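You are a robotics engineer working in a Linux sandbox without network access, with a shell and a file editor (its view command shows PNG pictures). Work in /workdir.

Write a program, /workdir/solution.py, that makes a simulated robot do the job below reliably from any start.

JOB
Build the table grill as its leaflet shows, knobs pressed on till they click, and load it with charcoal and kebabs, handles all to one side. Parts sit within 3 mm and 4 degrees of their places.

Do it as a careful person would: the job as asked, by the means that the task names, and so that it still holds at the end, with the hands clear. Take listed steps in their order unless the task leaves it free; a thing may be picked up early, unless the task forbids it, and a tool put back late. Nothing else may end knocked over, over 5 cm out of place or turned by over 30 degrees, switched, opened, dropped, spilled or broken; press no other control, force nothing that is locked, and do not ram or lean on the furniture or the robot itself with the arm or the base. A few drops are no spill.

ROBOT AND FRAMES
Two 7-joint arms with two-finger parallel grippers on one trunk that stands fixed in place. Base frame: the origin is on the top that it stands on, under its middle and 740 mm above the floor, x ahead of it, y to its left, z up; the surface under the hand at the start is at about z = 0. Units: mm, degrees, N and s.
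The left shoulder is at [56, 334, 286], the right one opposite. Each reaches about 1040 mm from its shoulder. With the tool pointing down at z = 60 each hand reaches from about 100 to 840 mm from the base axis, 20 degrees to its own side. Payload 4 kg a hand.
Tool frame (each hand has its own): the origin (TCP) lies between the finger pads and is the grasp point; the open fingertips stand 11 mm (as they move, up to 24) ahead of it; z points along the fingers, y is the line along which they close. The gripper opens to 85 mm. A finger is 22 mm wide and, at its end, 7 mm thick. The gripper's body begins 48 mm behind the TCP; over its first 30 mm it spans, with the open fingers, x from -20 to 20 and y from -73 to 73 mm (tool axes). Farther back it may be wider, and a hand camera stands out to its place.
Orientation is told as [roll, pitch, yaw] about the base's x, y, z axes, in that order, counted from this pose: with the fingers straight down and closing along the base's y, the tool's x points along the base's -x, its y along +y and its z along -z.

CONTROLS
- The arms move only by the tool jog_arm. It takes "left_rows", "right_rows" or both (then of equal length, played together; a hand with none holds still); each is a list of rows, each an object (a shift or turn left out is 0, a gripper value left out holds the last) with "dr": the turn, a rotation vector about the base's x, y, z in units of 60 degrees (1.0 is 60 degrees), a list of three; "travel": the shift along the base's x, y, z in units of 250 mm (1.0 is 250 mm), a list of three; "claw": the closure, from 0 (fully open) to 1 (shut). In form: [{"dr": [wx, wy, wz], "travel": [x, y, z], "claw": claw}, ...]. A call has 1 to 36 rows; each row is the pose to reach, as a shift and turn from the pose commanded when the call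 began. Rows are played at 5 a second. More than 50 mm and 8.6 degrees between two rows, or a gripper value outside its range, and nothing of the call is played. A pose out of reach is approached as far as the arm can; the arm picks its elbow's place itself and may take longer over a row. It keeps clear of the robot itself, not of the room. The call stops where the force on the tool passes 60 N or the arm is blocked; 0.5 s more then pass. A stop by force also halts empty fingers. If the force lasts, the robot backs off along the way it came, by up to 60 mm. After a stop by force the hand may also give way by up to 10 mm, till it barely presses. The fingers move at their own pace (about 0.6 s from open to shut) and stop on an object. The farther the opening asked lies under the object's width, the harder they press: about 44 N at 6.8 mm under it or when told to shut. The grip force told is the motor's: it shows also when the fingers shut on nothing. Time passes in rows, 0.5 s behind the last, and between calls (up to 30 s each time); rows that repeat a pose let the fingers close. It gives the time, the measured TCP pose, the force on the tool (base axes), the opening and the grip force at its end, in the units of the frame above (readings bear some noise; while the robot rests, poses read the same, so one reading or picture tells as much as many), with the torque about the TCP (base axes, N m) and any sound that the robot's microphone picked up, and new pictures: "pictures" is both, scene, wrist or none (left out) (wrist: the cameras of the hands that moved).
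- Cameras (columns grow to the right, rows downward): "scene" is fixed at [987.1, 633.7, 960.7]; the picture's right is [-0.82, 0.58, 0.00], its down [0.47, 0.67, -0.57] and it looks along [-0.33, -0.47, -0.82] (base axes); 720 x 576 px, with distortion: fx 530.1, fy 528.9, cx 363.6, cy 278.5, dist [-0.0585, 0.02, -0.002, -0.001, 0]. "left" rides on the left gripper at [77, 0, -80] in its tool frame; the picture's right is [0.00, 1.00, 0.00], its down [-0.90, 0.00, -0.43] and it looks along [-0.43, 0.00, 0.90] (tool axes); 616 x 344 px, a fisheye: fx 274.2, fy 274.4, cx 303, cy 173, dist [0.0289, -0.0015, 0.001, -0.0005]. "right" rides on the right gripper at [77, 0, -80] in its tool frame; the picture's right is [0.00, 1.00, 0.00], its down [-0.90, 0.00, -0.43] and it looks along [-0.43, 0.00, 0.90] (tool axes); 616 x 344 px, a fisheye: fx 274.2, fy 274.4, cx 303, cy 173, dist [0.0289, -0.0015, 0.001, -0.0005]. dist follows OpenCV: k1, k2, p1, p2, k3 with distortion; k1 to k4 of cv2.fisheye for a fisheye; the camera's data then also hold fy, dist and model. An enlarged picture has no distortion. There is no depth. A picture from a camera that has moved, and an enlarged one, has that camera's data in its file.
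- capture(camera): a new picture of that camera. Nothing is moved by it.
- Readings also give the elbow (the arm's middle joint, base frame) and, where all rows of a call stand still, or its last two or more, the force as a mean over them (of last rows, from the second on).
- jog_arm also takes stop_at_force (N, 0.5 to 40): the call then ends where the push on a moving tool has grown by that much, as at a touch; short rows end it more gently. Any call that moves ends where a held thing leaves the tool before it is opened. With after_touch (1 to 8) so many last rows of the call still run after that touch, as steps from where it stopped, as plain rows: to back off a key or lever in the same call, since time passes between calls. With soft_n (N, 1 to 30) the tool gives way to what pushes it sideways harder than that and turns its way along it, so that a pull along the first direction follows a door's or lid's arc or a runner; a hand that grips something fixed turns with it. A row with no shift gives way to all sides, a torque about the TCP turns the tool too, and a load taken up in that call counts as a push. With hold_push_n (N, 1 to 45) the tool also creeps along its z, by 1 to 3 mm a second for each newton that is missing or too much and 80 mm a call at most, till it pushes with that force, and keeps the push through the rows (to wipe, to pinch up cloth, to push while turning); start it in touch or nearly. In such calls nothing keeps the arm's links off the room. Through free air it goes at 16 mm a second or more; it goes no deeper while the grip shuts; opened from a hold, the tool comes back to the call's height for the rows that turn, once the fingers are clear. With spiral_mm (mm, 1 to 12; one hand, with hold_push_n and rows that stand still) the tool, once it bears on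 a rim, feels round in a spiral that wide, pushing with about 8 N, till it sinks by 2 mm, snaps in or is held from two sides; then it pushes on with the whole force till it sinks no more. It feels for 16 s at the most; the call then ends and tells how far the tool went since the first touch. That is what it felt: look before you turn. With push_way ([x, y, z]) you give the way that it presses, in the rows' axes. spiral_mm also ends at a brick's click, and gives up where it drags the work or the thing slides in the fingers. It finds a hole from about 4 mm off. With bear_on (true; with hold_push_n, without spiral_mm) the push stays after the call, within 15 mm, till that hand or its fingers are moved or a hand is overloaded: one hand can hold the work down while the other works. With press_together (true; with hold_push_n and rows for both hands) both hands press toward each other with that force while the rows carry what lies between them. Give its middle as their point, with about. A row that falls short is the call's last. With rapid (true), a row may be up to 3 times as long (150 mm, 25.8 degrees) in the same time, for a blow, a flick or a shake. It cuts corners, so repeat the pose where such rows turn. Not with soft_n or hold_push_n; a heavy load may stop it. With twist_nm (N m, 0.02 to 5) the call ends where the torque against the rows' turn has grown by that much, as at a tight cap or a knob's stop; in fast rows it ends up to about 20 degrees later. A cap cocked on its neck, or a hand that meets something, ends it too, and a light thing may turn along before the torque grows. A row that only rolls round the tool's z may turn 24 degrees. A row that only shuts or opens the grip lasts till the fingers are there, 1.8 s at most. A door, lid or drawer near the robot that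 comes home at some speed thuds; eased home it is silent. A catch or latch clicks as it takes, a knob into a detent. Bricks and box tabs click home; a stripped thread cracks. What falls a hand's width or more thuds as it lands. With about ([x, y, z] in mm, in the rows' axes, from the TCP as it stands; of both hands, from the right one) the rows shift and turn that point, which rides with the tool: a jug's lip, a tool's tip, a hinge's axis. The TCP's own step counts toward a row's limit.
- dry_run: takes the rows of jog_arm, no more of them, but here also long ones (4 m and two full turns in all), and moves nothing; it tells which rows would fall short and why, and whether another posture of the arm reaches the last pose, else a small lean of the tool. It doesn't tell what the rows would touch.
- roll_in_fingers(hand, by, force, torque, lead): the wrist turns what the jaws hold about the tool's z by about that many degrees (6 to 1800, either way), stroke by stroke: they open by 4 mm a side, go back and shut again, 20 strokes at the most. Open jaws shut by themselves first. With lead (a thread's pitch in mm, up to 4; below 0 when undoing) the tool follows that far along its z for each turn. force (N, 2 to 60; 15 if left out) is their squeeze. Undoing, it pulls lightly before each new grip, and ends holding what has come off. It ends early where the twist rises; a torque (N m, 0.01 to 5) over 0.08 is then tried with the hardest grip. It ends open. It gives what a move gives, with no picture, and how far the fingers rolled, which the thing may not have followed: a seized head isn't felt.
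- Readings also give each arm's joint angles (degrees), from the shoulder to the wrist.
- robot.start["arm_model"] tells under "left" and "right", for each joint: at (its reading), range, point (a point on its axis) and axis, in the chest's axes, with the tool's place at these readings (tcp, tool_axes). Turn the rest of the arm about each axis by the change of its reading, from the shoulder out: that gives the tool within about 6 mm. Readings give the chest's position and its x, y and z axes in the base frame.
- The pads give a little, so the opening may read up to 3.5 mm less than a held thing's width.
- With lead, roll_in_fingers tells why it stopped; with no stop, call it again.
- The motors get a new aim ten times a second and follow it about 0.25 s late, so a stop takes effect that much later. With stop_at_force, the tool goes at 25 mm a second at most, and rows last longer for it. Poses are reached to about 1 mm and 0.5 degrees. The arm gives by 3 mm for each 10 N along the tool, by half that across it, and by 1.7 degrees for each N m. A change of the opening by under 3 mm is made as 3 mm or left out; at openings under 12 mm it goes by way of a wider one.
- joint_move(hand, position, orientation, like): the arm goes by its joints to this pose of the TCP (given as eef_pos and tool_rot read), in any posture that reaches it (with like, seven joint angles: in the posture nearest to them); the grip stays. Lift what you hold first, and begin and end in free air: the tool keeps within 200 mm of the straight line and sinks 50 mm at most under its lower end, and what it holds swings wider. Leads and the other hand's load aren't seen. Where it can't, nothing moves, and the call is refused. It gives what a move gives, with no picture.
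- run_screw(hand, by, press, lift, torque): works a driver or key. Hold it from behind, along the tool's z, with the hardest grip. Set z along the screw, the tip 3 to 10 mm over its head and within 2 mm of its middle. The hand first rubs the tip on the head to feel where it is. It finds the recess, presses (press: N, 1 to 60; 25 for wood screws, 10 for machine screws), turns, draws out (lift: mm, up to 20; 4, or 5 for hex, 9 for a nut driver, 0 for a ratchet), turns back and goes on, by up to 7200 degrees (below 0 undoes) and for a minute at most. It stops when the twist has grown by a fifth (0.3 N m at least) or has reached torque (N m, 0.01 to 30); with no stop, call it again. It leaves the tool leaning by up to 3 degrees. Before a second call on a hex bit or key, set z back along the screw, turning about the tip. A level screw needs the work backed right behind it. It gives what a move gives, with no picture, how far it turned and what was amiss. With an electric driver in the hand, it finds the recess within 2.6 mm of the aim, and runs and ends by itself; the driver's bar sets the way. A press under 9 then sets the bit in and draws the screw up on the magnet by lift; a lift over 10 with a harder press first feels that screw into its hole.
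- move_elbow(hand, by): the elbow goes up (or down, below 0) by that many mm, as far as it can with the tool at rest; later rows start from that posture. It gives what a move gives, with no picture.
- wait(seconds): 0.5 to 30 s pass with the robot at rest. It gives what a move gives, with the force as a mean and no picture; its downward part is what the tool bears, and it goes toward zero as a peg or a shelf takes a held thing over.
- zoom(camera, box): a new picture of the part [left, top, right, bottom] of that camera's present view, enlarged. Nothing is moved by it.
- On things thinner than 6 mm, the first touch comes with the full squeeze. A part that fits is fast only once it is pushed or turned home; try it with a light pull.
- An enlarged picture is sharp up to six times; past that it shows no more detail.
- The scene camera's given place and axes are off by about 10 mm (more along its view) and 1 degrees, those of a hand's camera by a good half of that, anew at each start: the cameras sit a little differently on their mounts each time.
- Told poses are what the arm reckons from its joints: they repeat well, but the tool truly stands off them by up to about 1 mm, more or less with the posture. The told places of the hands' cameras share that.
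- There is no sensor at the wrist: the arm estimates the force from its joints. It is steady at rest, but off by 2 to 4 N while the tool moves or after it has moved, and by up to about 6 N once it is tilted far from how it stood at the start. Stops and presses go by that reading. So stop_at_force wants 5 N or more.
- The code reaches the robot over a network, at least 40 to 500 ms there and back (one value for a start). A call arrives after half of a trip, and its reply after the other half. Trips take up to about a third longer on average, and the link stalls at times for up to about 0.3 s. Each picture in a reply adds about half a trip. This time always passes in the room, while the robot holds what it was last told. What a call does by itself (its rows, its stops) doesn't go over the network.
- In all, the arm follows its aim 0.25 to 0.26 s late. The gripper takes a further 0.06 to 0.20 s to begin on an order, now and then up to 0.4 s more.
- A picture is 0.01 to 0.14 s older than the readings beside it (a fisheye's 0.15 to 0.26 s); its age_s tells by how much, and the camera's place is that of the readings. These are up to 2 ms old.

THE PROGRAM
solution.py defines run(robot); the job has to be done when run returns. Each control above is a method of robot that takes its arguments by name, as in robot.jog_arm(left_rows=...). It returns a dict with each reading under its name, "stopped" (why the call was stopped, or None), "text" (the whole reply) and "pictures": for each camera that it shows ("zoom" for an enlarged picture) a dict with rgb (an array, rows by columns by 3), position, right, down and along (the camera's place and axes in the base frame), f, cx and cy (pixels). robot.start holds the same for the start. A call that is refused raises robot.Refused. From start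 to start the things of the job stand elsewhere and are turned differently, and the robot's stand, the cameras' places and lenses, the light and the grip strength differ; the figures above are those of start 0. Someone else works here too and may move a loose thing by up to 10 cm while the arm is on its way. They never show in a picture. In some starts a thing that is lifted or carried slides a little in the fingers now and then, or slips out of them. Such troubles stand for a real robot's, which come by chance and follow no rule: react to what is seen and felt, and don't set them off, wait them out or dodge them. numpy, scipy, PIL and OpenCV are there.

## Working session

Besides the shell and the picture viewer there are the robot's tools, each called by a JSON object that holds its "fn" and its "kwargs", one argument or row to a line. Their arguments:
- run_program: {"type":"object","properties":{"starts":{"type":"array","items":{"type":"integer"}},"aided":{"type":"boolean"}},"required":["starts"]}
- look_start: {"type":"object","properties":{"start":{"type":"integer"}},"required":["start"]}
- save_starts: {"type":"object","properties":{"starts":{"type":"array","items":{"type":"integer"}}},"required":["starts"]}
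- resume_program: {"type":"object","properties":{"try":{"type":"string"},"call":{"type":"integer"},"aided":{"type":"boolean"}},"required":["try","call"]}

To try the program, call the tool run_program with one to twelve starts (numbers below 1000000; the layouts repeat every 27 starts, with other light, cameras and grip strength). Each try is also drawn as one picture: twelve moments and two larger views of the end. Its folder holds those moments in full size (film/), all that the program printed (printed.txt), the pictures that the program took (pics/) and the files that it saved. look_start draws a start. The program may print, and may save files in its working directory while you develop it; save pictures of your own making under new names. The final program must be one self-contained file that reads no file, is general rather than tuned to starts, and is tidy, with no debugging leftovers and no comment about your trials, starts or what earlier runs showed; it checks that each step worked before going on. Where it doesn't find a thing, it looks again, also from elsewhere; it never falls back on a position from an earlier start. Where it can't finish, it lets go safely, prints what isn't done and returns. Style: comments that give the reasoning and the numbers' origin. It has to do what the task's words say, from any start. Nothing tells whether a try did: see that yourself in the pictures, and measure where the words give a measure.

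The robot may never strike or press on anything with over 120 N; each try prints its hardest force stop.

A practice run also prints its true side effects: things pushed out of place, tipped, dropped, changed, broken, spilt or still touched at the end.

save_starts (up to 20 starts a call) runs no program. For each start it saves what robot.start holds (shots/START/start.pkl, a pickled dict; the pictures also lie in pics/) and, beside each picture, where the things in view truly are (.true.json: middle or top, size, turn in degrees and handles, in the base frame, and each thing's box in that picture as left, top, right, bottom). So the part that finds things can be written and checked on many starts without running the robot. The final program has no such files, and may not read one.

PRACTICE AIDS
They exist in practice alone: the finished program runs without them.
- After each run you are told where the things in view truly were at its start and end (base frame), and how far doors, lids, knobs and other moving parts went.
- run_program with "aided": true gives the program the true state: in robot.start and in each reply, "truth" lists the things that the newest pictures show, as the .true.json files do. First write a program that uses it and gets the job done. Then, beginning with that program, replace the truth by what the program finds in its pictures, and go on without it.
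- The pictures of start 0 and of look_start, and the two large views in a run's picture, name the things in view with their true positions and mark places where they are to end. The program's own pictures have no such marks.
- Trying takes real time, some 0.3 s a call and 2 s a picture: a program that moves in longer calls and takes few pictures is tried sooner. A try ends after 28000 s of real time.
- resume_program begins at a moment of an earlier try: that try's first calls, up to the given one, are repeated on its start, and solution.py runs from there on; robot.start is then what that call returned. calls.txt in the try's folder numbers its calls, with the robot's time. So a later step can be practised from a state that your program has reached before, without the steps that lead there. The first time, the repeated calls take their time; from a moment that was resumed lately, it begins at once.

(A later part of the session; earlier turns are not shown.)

```bash
cd /workdir; cat src/g_bench.py; cat src/i_plan.py
```

```text
# ----------------------------------------------------------------------------
# What the robot knows of the table, and how it moves over it.
# ----------------------------------------------------------------------------
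ROOM_WALL = Solids.of([box((-200, 1200), (-700, -425), (0, 1200))])  # along the table's right edge
PARKED = {"left": tool_at((390, 440, 350), 90), "right": tool_at((390, -270, 350), -90)}


class Trouble(Exception):
    """Something isn't as expected, and the table has to be looked over again."""


class Part:
    def __init__(self, kind, T):
        self.kind, self.shape, self.pose = kind, SHAPES[kind], T
        self.seat = None  # once it sits on the frame
        self.home, self.grip = None, None  # where and how it was last taken up

    @property
    def middle(self):
        return apply(self.pose, self.shape.middle)

    def corners(self, T=None):
        return apply(self.pose if T is None else T, self.shape.box)

    def samples(self):
        """Some forty points of its edges."""
        return apply(self.pose, self.shape.points[::1 + len(self.shape.points) // 40])

    def overlaps(self, other):
        """Whether the middle of one lies in the other's box."""
        return any(Solids.of([a.corners()]).distance(b.middle[None])[0] < 8 for a, b in ((self, other), (other, self)))


class Room:
    """The obstacles for one hand."""

    def __init__(self, hand, parts, solids):
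        self.hand = hand
        self.solids = sum((p.shape.bulk.at(p.pose) for p in parts), solids)
        self.corners = np.vstack([apply(p.pose, p.shape.bulk_corners) for p in parts] + [np.zeros((1, 3))])

    def clearance(self, T, gap):
        """How far the gripper and its arm stay from things; negative if they would meet the table."""
        body = gripper(round(gap))
        local = np.r_[body.points, CAMERA_HOUSING.points]
        points = apply(T, local)
        if np.any(points[:, 2] < np.where(local[:, 2] < -20, 10, 1.5)):  # only the fingers may come near it
            return -1.0
        axes = np.vstack([np.linspace(a, b, 8) for a, b in self.hand.links(T)[1:]])
        return min(self.solids.distance(points, 25).min(),
                   body.distance(apply(inverse(T), self.corners), 25).min(),
                   self.solids.distance(axes, 80).min() - Hand.LINK_RADIUS)

    def clearance_of(self, shape, T):
        """How far a part at the pose T stays from things."""
        return min(self.solids.distance(apply(T, shape.points[::3]), 30).min(),
                   shape.bulk.distance(apply(inverse(T), self.corners), 30).min())

    def risk(self, poses, gap):
        """How closely a path shaves things. The arm cuts corners by some 10 mm, and a load sags."""
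        risk, load = 0.0, self.hand.load
        for T in poses:
            risk += max(0, 18 - self.clearance(T, gap)) ** 2
            if load:
                T = T @ self.hand.hold
                risk += max(0, 25 - min(self.clearance_of(load.shape, T), load.corners(T)[:, 2].min())) ** 2
        return risk


class Bench:
    def __init__(self, robot):
        self.hands = [Hand(robot, "left"), Hand(robot, "right")]
        self.scene = Camera(robot, "scene")
        self.scene.lens.robot = self.robot_solids()
        self.parts = []
        self.holders = []  # the rack and the tray, which matter only as obstacles
        self.table = Solids()  # the space over what is surely table top

    def robot_solids(self):
        return self.hands[0].solids() + self.hands[1].solids()

    def all(self, kind):
        return [p for p in self.parts if p.kind == kind]

    @property
    def frame(self):
        return self.all("frame")[0]

    def on_grill(self, part):
        x, y, z = apply(inverse(self.frame.pose), part.middle)
        return abs(x) < PIN_X + 10 and abs(y) < PIN_Y + 10 and z > PLATE_TOP

    def opening(self, grip, part):
        """How wide to open for a part; on the grill there is little room."""
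        return grip.parting if self.on_grill(part) else grip.opening

    def move_frame(self, T):
        """What sits on the frame goes with it."""
        change = T @ inverse(self.frame.pose)
        for part in self.parts:
            if part.kind == "frame" or part.seat is not None:
                part.pose = change @ part.pose

    def screens(self, *but):
        return sum((p.shape.at(p.pose) for p in self.parts if p not in but), Solids())

    def cover(self, kind, *but):
        """The frame doesn't count among the things of a tone, as parts of any tone lie on it."""
        unlike = [p for p in self.parts if p.kind in ("frame", "leaflet") or LOOKS[p.kind].tone != LOOKS[kind].tone]
        return Cover(self.screens(*but), self.screens(*but, *unlike).grown(2))

    def other(self, hand):
        return self.hands[hand is self.hands[0]]

    def room(self, hand, *but, berth=55, wall=ROOM_WALL):
        """The elbows' places are known only roughly, so the other arm gets a wide berth."""
        other = self.other(hand)
        parts = [p for p in self.parts if p not in but and p is not hand.load]
        return Room(hand, parts + self.holders, other.solids(PARKED[other.side]).grown(berth) + wall)

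    # --- moving ---
    def route(self, hand, end, gap):
        """Straight up, across no lower than the height that clears everything, and straight down."""
        room, start = self.room(hand, berth=15, wall=Solids()), hand.aim  # no height would clear the room's wall
        best = None
        for height in min(start[2, 3], end[2, 3]) + np.arange(0, 420, 20):
            over_start, over_end = (raised(T, max(height - T[2, 3], 0)) for T in (start, end))
            up, down = hand.drawn_in(over_start), hand.drawn_in(over_end)
            across = [up, *hand.sweep(up, down)]
            if best and max(hand.posture(T)[1] for T in across) > hand.BEND + 3:
                break
            midway = [a @ twist(difference(a, b) / 2) for a, b in zip(across, across[1:])]
            risk = room.risk(across + midway, max(gap, hand.gap))
            if best is None or risk < best[0] - 10:
                rise = [hand.drawn_in(T) for T in straight(start, over_start)]
                sink = [hand.drawn_in(T) for T in straight(over_end, end)]
                # The arm follows late and so cuts corners, unless their poses are repeated.
                best = risk, rise, [*across, down, *sink[:-1], end]
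            if risk < 10:
                break
        return best[1:]

    def go(self, hand, end, gap=None):
        """Take a hand to a pose through free air, after parking the other one."""
        self.park(self.other(hand))
        self.drive(hand, end, gap)

    def park(self, *hands):
        for hand in hands:
            if apart(hand.pose, PARKED[hand.side])[0] > 20:
                self.drive(hand, PARKED[hand.side], None)

    def drive(self, hand, end, gap):
        def travel(poses):
            if not hand.travel(poses, gap):
                if "upper arm" in hand.stopped:
                    hand.raise_elbow()
                raise Trouble(f"the {hand.side} arm was {hand.stopped}")

        rise, onward = self.route(hand, end, hand.gap if gap is None else gap)
        if hand.elbow_fault(hand.angles, rise + onward) > 25:
            travel(rise)
            hand.swing_elbow(onward)
            rise = []
        travel(rise + onward)

    # --- looking ---
    def picture(self, hand=None, points=None):
        """A picture by a hand's camera or the scene's, enlarged on the points if there are any."""
        if hand:
            picture = hand.camera.take(hand.pose @ hand.camera.mount, points)
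            hand.refine(picture)
        else:
            picture = self.scene.take(self.scene.lens.told, points)
        picture.robot = self.robot_solids()
        return picture

    def view(self, hand, target, roll, distance):
        """Point a hand at a target from a distance, leaning it as far as its reach needs."""
        outward = unit((target - hand.shoulder) * LEVEL)
        for lean in range(0, 46, 5):
            T = tool_at(target, hand.bearing(target) + roll, np.cross(outward, UP) * lean) @ pose(z=-distance)
            if hand.span(T) < hand.SPAN - 20 and hand.posture(T)[1] < hand.BEND - 5:
                break
        self.go(hand, hand.drawn_in(T), FULL_GAP)

    def viewpoints(self, hand, parts, distance):
        """Three tool poses, aslant and far apart, from which little hides some parts."""
        points = np.vstack([p.samples() for p in parts])
        room, screens, options = self.room(hand), self.screens(*parts), []
        leans = [apply(pose(yaw=yaw), (lean, 0, 0)) for lean in (12, 30) for yaw in range(0, 360, 45)]
        for yaw, lean in itertools.product(range(0, 360, 45), leans):
            T = tool_at(points.mean(0), yaw, lean) @ pose(z=-distance)
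            if hand.strain(T) < 0.7 and room.clearance(T, FULL_GAP) > 20:
                eye = (T @ MOUNT)[:3, 3]
                options.append((T, unit(eye - points.mean(0)), 1 - screens.hide(points, eye).mean()))
        poses, sides = [], [UP]
        for _ in range(min(3, len(options))):
            T, side, _ = max(options, key=lambda o: o[2] ** 2 * np.linalg.norm(o[1] - sides, axis=1).min())
            poses.append(T)
            sides.append(side)
        return sorted(poses, key=lambda T: hand.posture(T)[2], reverse=hand.roll > 180)

    def look_closely(self, parts, *also):
        """Enlarged pictures of some parts from three sides, and the wide ones from there."""
        window = np.vstack([p.corners() for p in (*parts, *also)])
        hand = min(self.hands, key=lambda h: np.linalg.norm(h.shoulder - window.mean(0)))
        close, wide = [], []
        for T in self.viewpoints(hand, parts, 120 + np.ptp(window, 0).max() / 2):
            self.go(hand, T, FULL_GAP)
            close.append(self.picture(hand, bounding_box(np.r_[window - 15, window + 15])))
            wide.append(self.picture(hand))
        return close, wide


# ----------------------------------------------------------------------------
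# Planning: which hand takes which part, by which grip, to which seat.
# ----------------------------------------------------------------------------
# The leaflet's steps in their order, with each part's seat in the frame's axes.
# The grate stands in the pan, the briquettes lie across the grate, and a
# skewer lies in a notch of each long wall.
SEATS = {
    "pan": [pose(z=PLATE_TOP)],
    "grate": [pose(z=32)],
    "long wall": [pose(0, s * PIN_Y, PLATE_TOP) for s in (-1, 1)],
    "short wall": [pose(s * PIN_X, 0, PLATE_TOP, 90) for s in (-1, 1)],
    "knob": [pose(a * PIN_X, b * PIN_Y, POST_TOP) for a in (-1, 1) for b in (-1, 1)],
    "briquette": [pose(u, 0, 42.5, 90) for u in (-84, -42, 0, 42, 84)],
    "kebab": [pose(u, 0, PLATE_TOP + WALL_HEIGHT - NOTCH_DEPTH - 10, 90) for u in NOTCHES],
}
HOVER = 60.0  # above a grip: the fingers are clear of the part, and the camera sees it


def turns(kind):
    """The turns about its z axis after which a part is the same."""
    return [pose(yaw=a) for a in range(0, 360, {"knob": 30, "kebab": 360}.get(kind, 180))]


def clear_of_grill(kind, seat):
    """How far above its seat a part is clear of the pins, or of the knobs on them."""
    return PIN_TOP + (20 if kind in ("briquette", "kebab") else 12) - seat[2, 3]


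class Grip:
    """The tool's pose in a part's frame. With the part resting on the table, the pads close on
    the spot (x, y), between the heights low and top, leaning about their closing line so that
    they still lie flat. Doubt is the cost of a hold that is less sure."""

    def __init__(self, spot, yaw, lean, low, top, width, opening, parting, shut=0.0, doubt=0.0, rest=pose()):
        self.width, self.opening, self.parting, self.shut, self.doubt = width, opening, parting, shut, doubt
        axes, a = pose(yaw=yaw) @ DOWN @ turn(y=lean), np.radians(abs(lean))
        height = low + tips_ahead(width) * np.cos(a) + PAD_HALF * np.sin(a)  # of the TCP
        middle = (low + top) / 2
        self.tool = inverse(rest) @ shifted(axes, np.array([*spot, middle]) - (height - middle) / np.cos(a) * axes[:3, 2])

    def suits(self, shape):
        """Whether the open gripper and its camera stay off the part itself."""
        points = apply(self.tool, np.r_[gripper(self.opening).points, CAMERA_HOUSING.points])
        return shape.distance(points, 10).min() > 1


def grips(spot, yaws, *sizes, most_lean=36, **more):
    return [Grip(spot, yaw, lean, *sizes, **more) for yaw in yaws for lean in range(-most_lean, most_lean + 1, 6)]


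def rim_grips(half_width, *sizes):
    """A tray is held by the middle of its long rim, or off the middle if that is crowded."""
    return [grip for x in (0, -60, 60) for grip in grips((x, half_width), (0, 180), *sizes, doubt=abs(x) / 20)]


# Low, top, the part's width, the opening to take it and the opening to let it go.
GRIPS = {
    "pan": rim_grips(47.2, 8.5, 20, 1.6, 22, 14),  # any lower, a finger lands on a rail
    "grate": rim_grips(46.5, 12, 26, 3, 22, 15),
    "long wall": grips((0, 0), (0,), 68, 90, 3, 22, 15),
    "short wall": grips((0, 0), (0,), 68, 90, 3, 22, 15),
    # A knob on its side is stood up by leaning one way to take it and the other way to seat it.
    "knob": grips((0, 0), (0,), 3, 18, 25, 42, 37, most_lean=54),
    "briquette": grips((0, 0), (90,), 13, 28, 54, 72, 59),  # the walls leave room for 59 only
    # From about 30 N on a kebab is squashed, even by its handle, and under 9 N it droops.
    # The jaws press it with 3.5 N for each mm that the opening lies under its width.
    "kebab": [grip for x in (100, 110) for grip in grips((x, 0), (0, 180), 3, 18, 14, 32, 22, 8.5, doubt=x / 10 - 10)],
}
# These grips can't seat a part, but can bring it to a better place or turn it on its side.
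SPARE_GRIPS = {
    "briquette": [grip for x in (0, -13, 13)
                  for grip in grips((x, 0), (0,), 4, 24, 33, 50, 45, doubt=1 + abs(x) / 10)],
    "knob": (grips((0, 0), (0,), 3, 18, 25, 42, 37, most_lean=54, rest=KNOB_ON_TOP)
             + grips((0, 0), (0, 180), 4, 21, 25, 42, 37, most_lean=24, rest=KNOB_ON_SIDE)
             + grips((0, 0), (90, 270), 4, 21, 18, 34, 30, most_lean=12, rest=KNOB_ON_SIDE)),
}


def any_way_round(rest, yaws):
    """A knob that has rolled against something leaves the fingers little choice. It is stubby
    enough to be held any way round, if need be by two points of its rims."""
    for yaw, lean in itertools.product(yaws, range(-36, 37, 12)):
        width = np.ptp(apply(pose(yaw=-yaw) @ rest, SHAPES["knob"].corners)[:, 1])
        yield Grip((0, 0), yaw, lean, 4, 18, width, round(width + 9), round(width + 9), rest=rest)


LAST_GRIPS = {"knob": [*any_way_round(KNOB_ON_SIDE, range(0, 360, 10)),
                       *any_way_round(KNOB_ON_TOP, (0, 10, 20)), *any_way_round(pose(), (0, 10, 20))]}


class Option:
    """One end of a move: a part or a seat, the symmetric turn it is taken in, and its cost."""

    def __init__(self, cost, item, turned):
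        self.cost, self.item, self.turned = cost, item, turned


class Move:
    def __init__(self, hand, grip, pick, place):
        self.hand, self.grip, self.pick, self.place = hand, grip, pick, place
        idle = apart(hand.pose, PARKED[hand.side])[0] < 20
        self.cost = grip.doubt + pick.cost + place.cost + 0.4 * idle


def cheapest(options):
    return min((o for o in options if o and o.cost < np.inf), key=lambda o: o.cost, default=None)


class Planner:
    """Options are tabled by way of holding, that is by (hand, grip). Tool poses near
    those at which something has just failed cost more."""

    def __init__(self, bench, kind, failed=()):
        self.bench, self.kind, self.failed = bench, kind, failed
        self.ways = self.ways_of(GRIPS)

    def ways_of(self, table):
        return [(hand, grip) for grip in table.get(self.kind, []) if grip.suits(SHAPES[self.kind])
                for hand in self.bench.hands]

    def cost(self, room, T, gap, rise):
        """How hard a tool pose is, with a straight rise from it; infinite if it can't be had."""
        if T[2, 2] > -0.5 or (strain := max(room.hand.strain(T), room.hand.strain(backed(T, rise)))) > 1:
            return np.inf
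        clearance = np.inf
        for z in (0, 15, 35, 60, 130):
            if (clearance := min(clearance, room.clearance(backed(T, z), gap))) < 0.5:
                return np.inf
        # The hand's camera should see what is between the fingertips.
        blind = room.solids.hide(apply(T, [(0, 0, 10)]), (T @ MOUNT)[:3, 3])[0]
        tried = sum(np.exp(-np.sum((apart(T, other) / np.array([100, 30])) ** 2)) for other in self.failed)
        return 2 * strain ** 2 + 4 / (clearance + 1) + (tilt_of(T) / 42) ** 2 + 1.5 * blind + tried

    def picks(self, ways, parts, *gone):
        """For each way of holding that allows one, the cheapest pick of one of the parts."""
        rooms = {(hand, part): self.bench.room(hand, part, *gone) for hand in self.bench.hands for part in parts}
        return {(hand, grip): option for hand, grip in ways if (option := cheapest(
            Option(self.cost(rooms[hand, part], part.pose @ turned @ grip.tool, self.bench.opening(grip, part), HOVER),
                   part, turned) for part in parts for turned in turns(self.kind)))}

    def places(self, ways, base, seat, rise, *gone):
        """The same for putting a part in a seat that is given in the axes of a base."""
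        rooms = {hand: self.bench.room(hand, *gone) for hand in self.bench.hands}
        return {(hand, grip): option for hand, grip in ways if (option := cheapest(
            Option(self.cost(rooms[hand], base @ seat @ turned @ grip.tool, grip.parting, rise), seat, turned)
            for turned in turns(self.kind)))}

    def on_frame(self, ways, seat, parts):
        return self.places(ways, self.bench.frame.pose, seat, clear_of_grill(self.kind, seat), *parts)

    @staticmethod
    def join(picks, places):
        return cheapest(Move(*way, picks[way], places[way]) for way in picks if way in places)

    def direct(self, parts, seats):
        """For each seat the cheapest move of one of the parts there, or None."""
        picks = self.picks(self.ways, parts)
        return [self.join(picks, self.on_frame(picks, seat, parts)) for seat in seats]

    def free_places(self, *gone):
        """Poses, in a random order, in which a part would rest on bare table with room round it."""
        shape, room = SHAPES[self.kind], self.bench.room(self.bench.hands[0], *gone)
        rests = [pose(), KNOB_ON_SIDE, KNOB_ON_TOP] if self.kind == "knob" else [] if "wall" in self.kind else [pose()]
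        draws = np.random.default_rng(len(self.failed)).uniform((*REACHED_AREA[0], 0), (*REACHED_AREA[1], 360), (3000, 3))
        for (x, y, yaw), rest in zip(draws, itertools.cycle(rests)):
            T = pose(x, y, 0, yaw) @ rest
            if self.bench.table.distance(apply(T, shape.box)).max() < 0 and room.clearance_of(shape, T) > 10:
                yield T

    def by_way_of_table(self, parts, seat):
        """A move to a free place on the table, from which a part can go on to a seat. Failing
        that, to one where it is nearer upright, or can be taken in more ways."""
        ways, onward = self.ways + self.ways_of(SPARE_GRIPS), self.on_frame(self.ways, seat, parts)
        picks = self.picks(ways, parts) or self.picks(self.ways_of(LAST_GRIPS), parts)
        gone = parts if len(parts) == 1 else []

        def moves():
            for T in itertools.islice(self.free_places(*gone), 300):
                if first := self.join(picks, self.places(picks, pose(), T, HOVER, *gone)):
                    then = self.picks(ways, [Part(self.kind, T)], *gone)
                    second = self.join(then, onward)
                    first.cost += second.cost if second else 30 - 10 * T[2, 2] - len(then) / 4
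                    yield first

        return cheapest(itertools.islice(moves(), 30)) if picks and onward else None
```

```bash
cd /workdir; cat src/h_survey.py
```

```text
# ----------------------------------------------------------------------------
# Looking the table over.
# ----------------------------------------------------------------------------
# The big and tall parts come first, as they hide the others.
COUNTS = {"long wall": 2, "short wall": 2, "grate": 1, "pan": 1, "kebab": 4, "briquette": 5, "knob": 4}
LIES_AT = {"long wall": 10.0, "short wall": 10.0, "kebab": 4.0}  # on the rack's board and the tray
# A part that fell may lie higher: on a low thing, or if it is small, in or on the grill.
LIFTS = {"kebab": (0, 20, 50, 95), "briquette": (0, 20, 45, 70), "knob": (0, 20, 45, 109)}
# How far such a part may be tilted and turned about its own axes, where it shows.
ASKEW = {"kebab": (0, 6, 4), "briquette": (12, 10, 8), "knob": (14, 14, 0)}
SHAKES = [sense * shake for shake in np.diag([16, 8, 12, 10, 6, 0])[:5] for sense in (1, -1)]
VOXEL = 8.0
# Each hand looks down on its half of the table from four spots, turning its camera as it goes.
VIEW_SPOTS = {"left": [(470, 400), (720, 400), (720, 150), (470, 150)],
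              "right": [(470, -260), (720, -260), (720, -50), (470, -50)]}


def fit_part(part, pictures, screens, shift, angle, own_axes=False):
    """Move a part to where it fits the pictures. It may be off by a shift and by an angle
    about its middle, both in the room's axes or in its own."""
    pivot = part.pose @ pose(*part.shape.middle) if own_axes else pose(*part.middle)
    unknowns, within = Unknowns(), inverse(pivot) @ part.pose
    move = unknowns.add(shift, angle)
    fit = Fit([seen_by(p, part.shape, lambda x: pivot @ move(x) @ within, screens) for p in pictures], unknowns.sigma)
    part.pose = pivot @ move(fit.x) @ within
    return fit


def fit_lying(part, pictures, screens, shift):
    """The same for a part that can only have slid and turned on what it lies on."""
    height, spins = part.pose[2, 3], part.kind == "knob" and tilt_of(part.pose) < 20  # no turn of that shows
    angle = 0 if spins else np.degrees(shift / LOOKS[part.kind].half[0])
    fit = fit_part(part, best_pictures(pictures, part, screens), screens, (shift, shift, 0.7), (0, 0, angle))
    part.pose[2, 3] = height  # it was free only to take up the camera's error
    return fit


def best_pictures(pictures, part, screens):
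    """The four pictures that show most of a part, and largest."""
    def worth(picture):
        distance = np.linalg.norm(picture.pose[:3, 3] - part.middle)
        return in_view(picture, part.samples(), screens).mean() ** 2 * picture.focal[0] / distance

    return sorted(pictures, key=worth)[-4:]


def ways_to_lie(part):
    """The poses that look alike from afar. A knob may stand on either end or lie on its
    side, and a large part that doesn't lie as usual may be upside down."""
    spins = [turn()]
    if part.kind == "knob":
        spins += [turn(y=180)] + [pose(yaw=yaw) @ turn(y=90) for yaw in range(0, 360, 30)]
    elif part.kind not in LIFTS and (tilt_of(part.pose) > 1 or part.pose[2, 2] < 0):
        spins += [turn(y=180)]
    return [part.pose @ pose(*part.shape.middle) @ spin @ pose(*-part.shape.middle) for spin in spins]


def fit_freely(part, close, wide, screens):
    """Move a part to where it fits best, whichever way it lies. Parallel edges can hold a fit
    at a wrong tilt or a bar's width too far, so it is shaken out of there a few times."""
    angle, middle = np.array(ASKEW.get(part.kind, (8, 5, 3))), pose(*part.shape.middle)

    def fitted(T):
        trial = Part(part.kind, T)
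        for pictures, shift, spread in ((wide, 6, 1.0), (close, 2.5, 0.5), (close, 1, 0.2)):
            fit = fit_part(trial, pictures, screens, shift, angle * spread, own_axes=True)
        return fit.merit(), fit, trial.pose

    results = [fitted(T) for T in ways_to_lie(part)]
    for shake in () if part.kind == "knob" else SHAKES:
        results.append(fitted(max(results, key=lambda r: r[0])[2] @ middle @ twist(shake) @ inverse(middle)))
    _, fit, part.pose = max(results, key=lambda r: r[0])
    return fit


def likeliest_pose(shape, evidence, rng):
    """The pose, of all in space, that gathers most evidence in a shape, and the share of its
    points that have some. Poses are drawn at random, and then ever closer about the best."""
    outline = shape.points[::1 + len(shape.points) // 30] - shape.middle
    points, corner = np.r_[0.93 * outline, 0.5 * outline], np.r_[REACHED_AREA[0], -VOXEL]
    places = corner + VOXEL * np.array(np.unravel_index(np.argsort(-evidence, None)[:2000], evidence.shape)).T
    places, spins = np.tile(places, (3, 1)), Rotation.random(6000, rng)
    for shift in np.geomspace(25, 1, 25):
        spots = points @ spins.inv().as_matrix() + places[:, None]
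        gathered = map_coordinates(evidence, ((spots - corner) / VOXEL).T, order=1, cval=evidence.min())
        best = np.argsort(-gathered.sum(0))[:300]
        result = from_axes(spins[best[0]].as_matrix(), places[best[0]]), np.mean(gathered[:, best[0]] > 0)
        shakes = shift * rng.normal(size=(3000, 6)) * rng.uniform(size=(3000, 1))
        places = places[best.repeat(10)] + shakes[:, :3]
        spins = Rotation.from_rotvec(shakes[:, 3:], degrees=True) * spins[best.repeat(10)]
    return result[0] @ pose(*-shape.middle), result[1]


class Survey:
    def __init__(self, bench):
        self.bench, self.rounds, self.done = bench, 0, False

    def look_round(self):
        """Pictures of the whole table; each round takes them from other sides."""
        bench, pictures = self.bench, []
        self.rounds += 1
        for hand, sense in zip(bench.hands, (1, -1)):
            for k, spot in enumerate(VIEW_SPOTS[hand.side], self.rounds - 1):
                aside = 30 * np.sin(np.array([2.4, 1.3]) * (self.rounds - 1))
                bench.view(hand, np.array([*spot + aside, 20.0]), 180 + sense * (-110, -40, 40, 110)[k % 4], 260)
                pictures.append(bench.picture(hand))
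        return pictures

    def scene_picture(self):
        self.bench.park(*self.bench.hands)
        return self.bench.picture(None, box(*REACHED_AREA.T, (0, 260)))

    def suggest(self, kind, count, pictures, others, lift=0):
        """Rated places for parts of a kind, as they usually lie, that don't overlap the others."""
        look, screens = LOOKS[kind], self.bench.screens()
        view = TopView(pictures, self.bench.cover(kind), REACHED_AREA, look.height + lift, look.tone)
        for x, y, yaw, score in view.best_places(look, 3 * count + 5):
            for way in (0, 180) if kind == "kebab" else (0,):
                part = Part(kind, pose(x, y, LIES_AT.get(kind, 0) + lift, yaw + way))
                if score > 0.25 and not any(map(part.overlaps, others)):
                    yield np.sqrt(score) * fit_lying(part, pictures, screens, 3).support, part

    def suggest_askew(self, kind, pictures):
        """A rated pose for a large part that may lie any way round: each picture that shows
        its tone at a point over the table speaks for that point, and each other against it."""
        axes = [np.arange(low, high, VOXEL) for low, high in (*REACHED_AREA.T, (-VOXEL, 200))]
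        grid = np.stack(np.meshgrid(*axes, indexing="ij"), -1)
        free = (self.bench.table.distance(grid.reshape(-1, 3)).reshape(grid.shape[:3]) < 50) & (grid[..., 2] >= 0)
        tone, views = tone_at(grid[free], LOOKS[kind].tone, pictures, self.bench.cover(kind))
        evidence = np.full(free.shape, -5.0)
        evidence[free] = views * (tone - 0.55)
        T, share = likeliest_pose(SHAPES[kind], evidence, np.random.default_rng(self.rounds))
        return 0.5 * share, Part(kind, T)

    def find(self, kind, count, pictures, least=0.45):
        """Add up to count parts of a kind that lie free and as usual."""
        bench = self.bench
        for rating, part in sorted(self.suggest(kind, count, pictures, bench.parts), key=lambda r: -r[0]):
            if rating > least and len(bench.all(kind)) < count and not any(map(part.overlaps, bench.parts)):
                bench.parts.append(part)

    def find_leaflet(self, overviews, pictures):
        """The leaflet faces away from the robot, somewhere on the table's near half. The scene
        camera proposes its place; its printed lines can mislead one camera, but not all."""
        screens, rated = self.bench.screens(), []
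        for x, y in itertools.product((310, 390), range(-200, 401, 60)):
            leaflet = Part("leaflet", pose(x, y))
            fit_part(leaflet, overviews, screens, (35, 30, 0), (0, 0, 8))
            if all(apart(leaflet.pose, other.pose)[0] > 10 for _, other in rated):
                rated.append((fit_part(leaflet, overviews + pictures, screens, (8, 8, 0), (0, 0, 1.5)), leaflet))
        fit, leaflet = max(rated, key=lambda r: r[0].support * r[0].count)
        if fit.support < 0.4:
            raise Trouble("the leaflet isn't to be seen")
        self.bench.parts.append(leaflet)

    def calibrate(self):
        """Calibrate all cameras on the frame. Returns the wide pictures taken on the way."""
        bench, frame, wide, places = self.bench, self.bench.frame, [], {}
        for hand in bench.hands[::-1]:
            close = []
            for roll in (55, 140, 220, 305)[::1 if hand.roll < 180 else -1]:
                bench.view(hand, apply(frame.pose, (0, 0, 40)), roll, 240)
                close.append(bench.picture(hand, frame.corners()))
                wide.append(bench.picture(hand))
            of_pads = bench.picture(hand, apply(hand.pose, OPEN_PADS.corners))
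            frame.pose, fit = calibrate_hand(hand.camera, of_pads, close, frame.pose)
            if min(s.hits.mean() for s in fit.sights) < 0.65:
                raise Trouble(f"the {hand.side} camera doesn't see the frame alike from all sides")
            places[hand] = frame.pose[:3, 3]
        # Each arm is a mm or two off. They are made to agree on the frame, with the table at z = 0.
        frame.pose = pose(*np.mean([*places.values()], 0) * LEVEL, yaw_of(frame.pose))
        for hand, place in places.items():
            hand.correct_by(frame.pose[:3, 3] - place)
        bench.park(*bench.hands)
        fit = calibrate_scene(bench.scene, [bench.picture(), bench.picture(None, frame.corners())], frame.pose)
        if fit.support < 0.5:
            raise Trouble("the scene camera doesn't see the frame where the hands do")
        return wide

    def first_look(self):
        bench = self.bench
        bench.parts = []
        for hand in bench.hands:
            hand.unwind_shoulder()
        pictures = self.look_round()
        for hand in bench.hands:
            align_with_pads(hand.camera, [p for p in pictures if p.camera is hand.camera])
        self.find("frame", 1, pictures, least=0.3)  # the cameras' angles aren't calibrated yet
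        if not bench.parts:
            raise Trouble("the frame isn't to be seen")
        pictures += self.calibrate() + [self.scene_picture()]
        self.find_leaflet([bench.scene.lens, bench.picture()], pictures)
        for kind, count in COUNTS.items():
            self.find(kind, count, pictures)
            self.search(kind, pictures)
        # The rack and the tray lie centred under their parts.
        for holder, parts in (("rack", bench.all("long wall") + bench.all("short wall")), ("tray", bench.all("kebab"))):
            if parts:
                middle = np.mean([p.middle for p in parts], 0) * LEVEL
                bench.holders.append(Part(holder, pose(*middle, yaw_of(parts[0].pose))))
        feet = np.vstack([p.corners() for p in bench.parts + bench.holders if p.kind != "leaflet"]) * LEVEL
        bench.table = Solids.of([np.r_[feet - 500 * UP, feet + 500 * UP]])
        self.done = True

    # --- after a trouble ---
    def find_frame_again(self, pictures):
        """Look for the frame where it was, and then ever farther from there."""
        bench, before = self.bench, self.bench.frame.pose
        for shift in sorted(itertools.product((0, -45, 45, -90, 90), repeat=2), key=np.linalg.norm):
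            bench.move_frame(shifted(before, (*shift, 0)))
            for spread in (1.0, 0.2):
                fit = self.fit_frame(best_pictures(pictures, bench.frame, Solids()), 18 * spread, 9 * spread)
            if fit.support > 0.6:
                # Wide pictures are good to 4 mm only, so they can't better what was known.
                if np.abs(bench.frame.corners() - bench.frame.corners(before)).max() < 4:
                    bench.move_frame(before)
                else:
                    self.fit_frame(bench.look_closely([bench.frame])[0], 3, 1)
                return
        bench.move_frame(before)
        raise Trouble("the frame isn't to be seen")

    def fit_frame(self, pictures, shift, angle):
        bench = self.bench
        frame = copy.copy(bench.frame)
        seated = Solids.of(p.corners() for p in bench.parts if p.seat is not None)
        fit = fit_part(frame, pictures, seated, (shift, shift, 0), (0, 0, angle))
        bench.move_frame(frame.pose)
        return fit

    def is_there(self, part, pictures):
        screens, trial = self.bench.screens(part), copy.copy(part)
        if part.kind == "leaflet":
            return fit_part(trial, pictures, screens, (4, 4, 0), (0, 0, 1)).support > 0.4
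        fit = fit_lying(trial, pictures, screens, 2)
        return fit.support > 0.55 and fit.support_across() > 0.35 and self.has_its_tone(part, pictures)

    def has_its_tone(self, part, pictures):
        inner = (part.samples() + part.middle) / 2
        tone, views = tone_at(inner, LOOKS[part.kind].tone, pictures, self.bench.cover(part.kind, part))
        return tone @ views > 0.3 * views.sum()

    def inspect(self, part):
        """Find how a part lies, whichever way that is. False if it isn't there."""
        close, wide = self.bench.look_closely([part])
        fit = fit_freely(part, close, wide, self.bench.screens())
        return fit.support > 0.65 and fit.support_across() > 0.35 and self.has_its_tone(part, wide)

    def search(self, kind, pictures, seats=()):
        """Look for the missing parts of a kind, also in free seats, and inspect the likeliest places."""
        bench, screens, doubts = self.bench, self.bench.screens(), 0
        missing = COUNTS[kind] - len(bench.all(kind))
        if not missing:
            return
        rated = [r for lift in LIFTS.get(kind, (0, 15))
                 for r in self.suggest(kind, missing, pictures, bench.all(kind), lift)]
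        if self.done and kind not in LIFTS:
            rated.append(self.suggest_askew(kind, pictures))
        # The grill is dark and full of edges, so a fit on it proves less than one on the table.
        for part in (Part(kind, bench.frame.pose @ seat) for seat in seats):
            rated.append((0.4 * fit_lying(part, pictures, screens, 2).support, part))
        for rating, part in sorted(rated, key=lambda r: -r[0]):
            if rating < 0.2 or doubts == 3 or len(bench.all(kind)) == COUNTS[kind]:
                break
            if self.has_room(part) and self.has_its_tone(part, pictures):
                if self.inspect(part) and self.has_room(part) and self.lies_clear(part):
                    bench.parts.append(part)
                else:
                    doubts += 1

    def has_room(self, part):
        """Whether a part's middle is no known part's middle, and lies outside all that is known.
        A knob's may lie in a pin."""
        pins = self.bench.all("frame") if part.kind == "knob" else []
        return (self.bench.screens(*pins).distance(part.middle[None])[0] > 0
                and all(np.linalg.norm(p.middle - part.middle) > 15 for p in self.bench.all(part.kind)))

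    def lies_clear(self, part):
        """Whether a part reaches no farther into the table or other parts than a fit may err."""
        shape = part.shape
        half = np.maximum(shape.box.max(0) - shape.middle - 3.5, 0)
        core = apply(part.pose, shape.middle + np.clip(shape.points - shape.middle, -half, half))
        cut = self.bench.screens(self.bench.frame).hide(core, part.middle)
        return np.mean(cut | (core[:, 2] < 0)) < 0.05

    def look_again(self, suspect, kind, seats):
        """Forget the suspect part and all that isn't where it was, and search for what is
        missing. A part of the kind may be in one of the seats."""
        bench = self.bench
        pictures = self.look_round() + [self.scene_picture()]
        bench.parts = [p for p in bench.parts if p is not suspect or p.seat is not None]
        self.find_frame_again(pictures)
        bench.parts = [p for p in bench.parts if p is bench.frame or p.seat is not None or self.is_there(p, pictures)]
        if not bench.all("leaflet"):
            self.find_leaflet([bench.picture()], pictures)
        for other in COUNTS:
            self.search(other, pictures, seats if other == kind else ())
```

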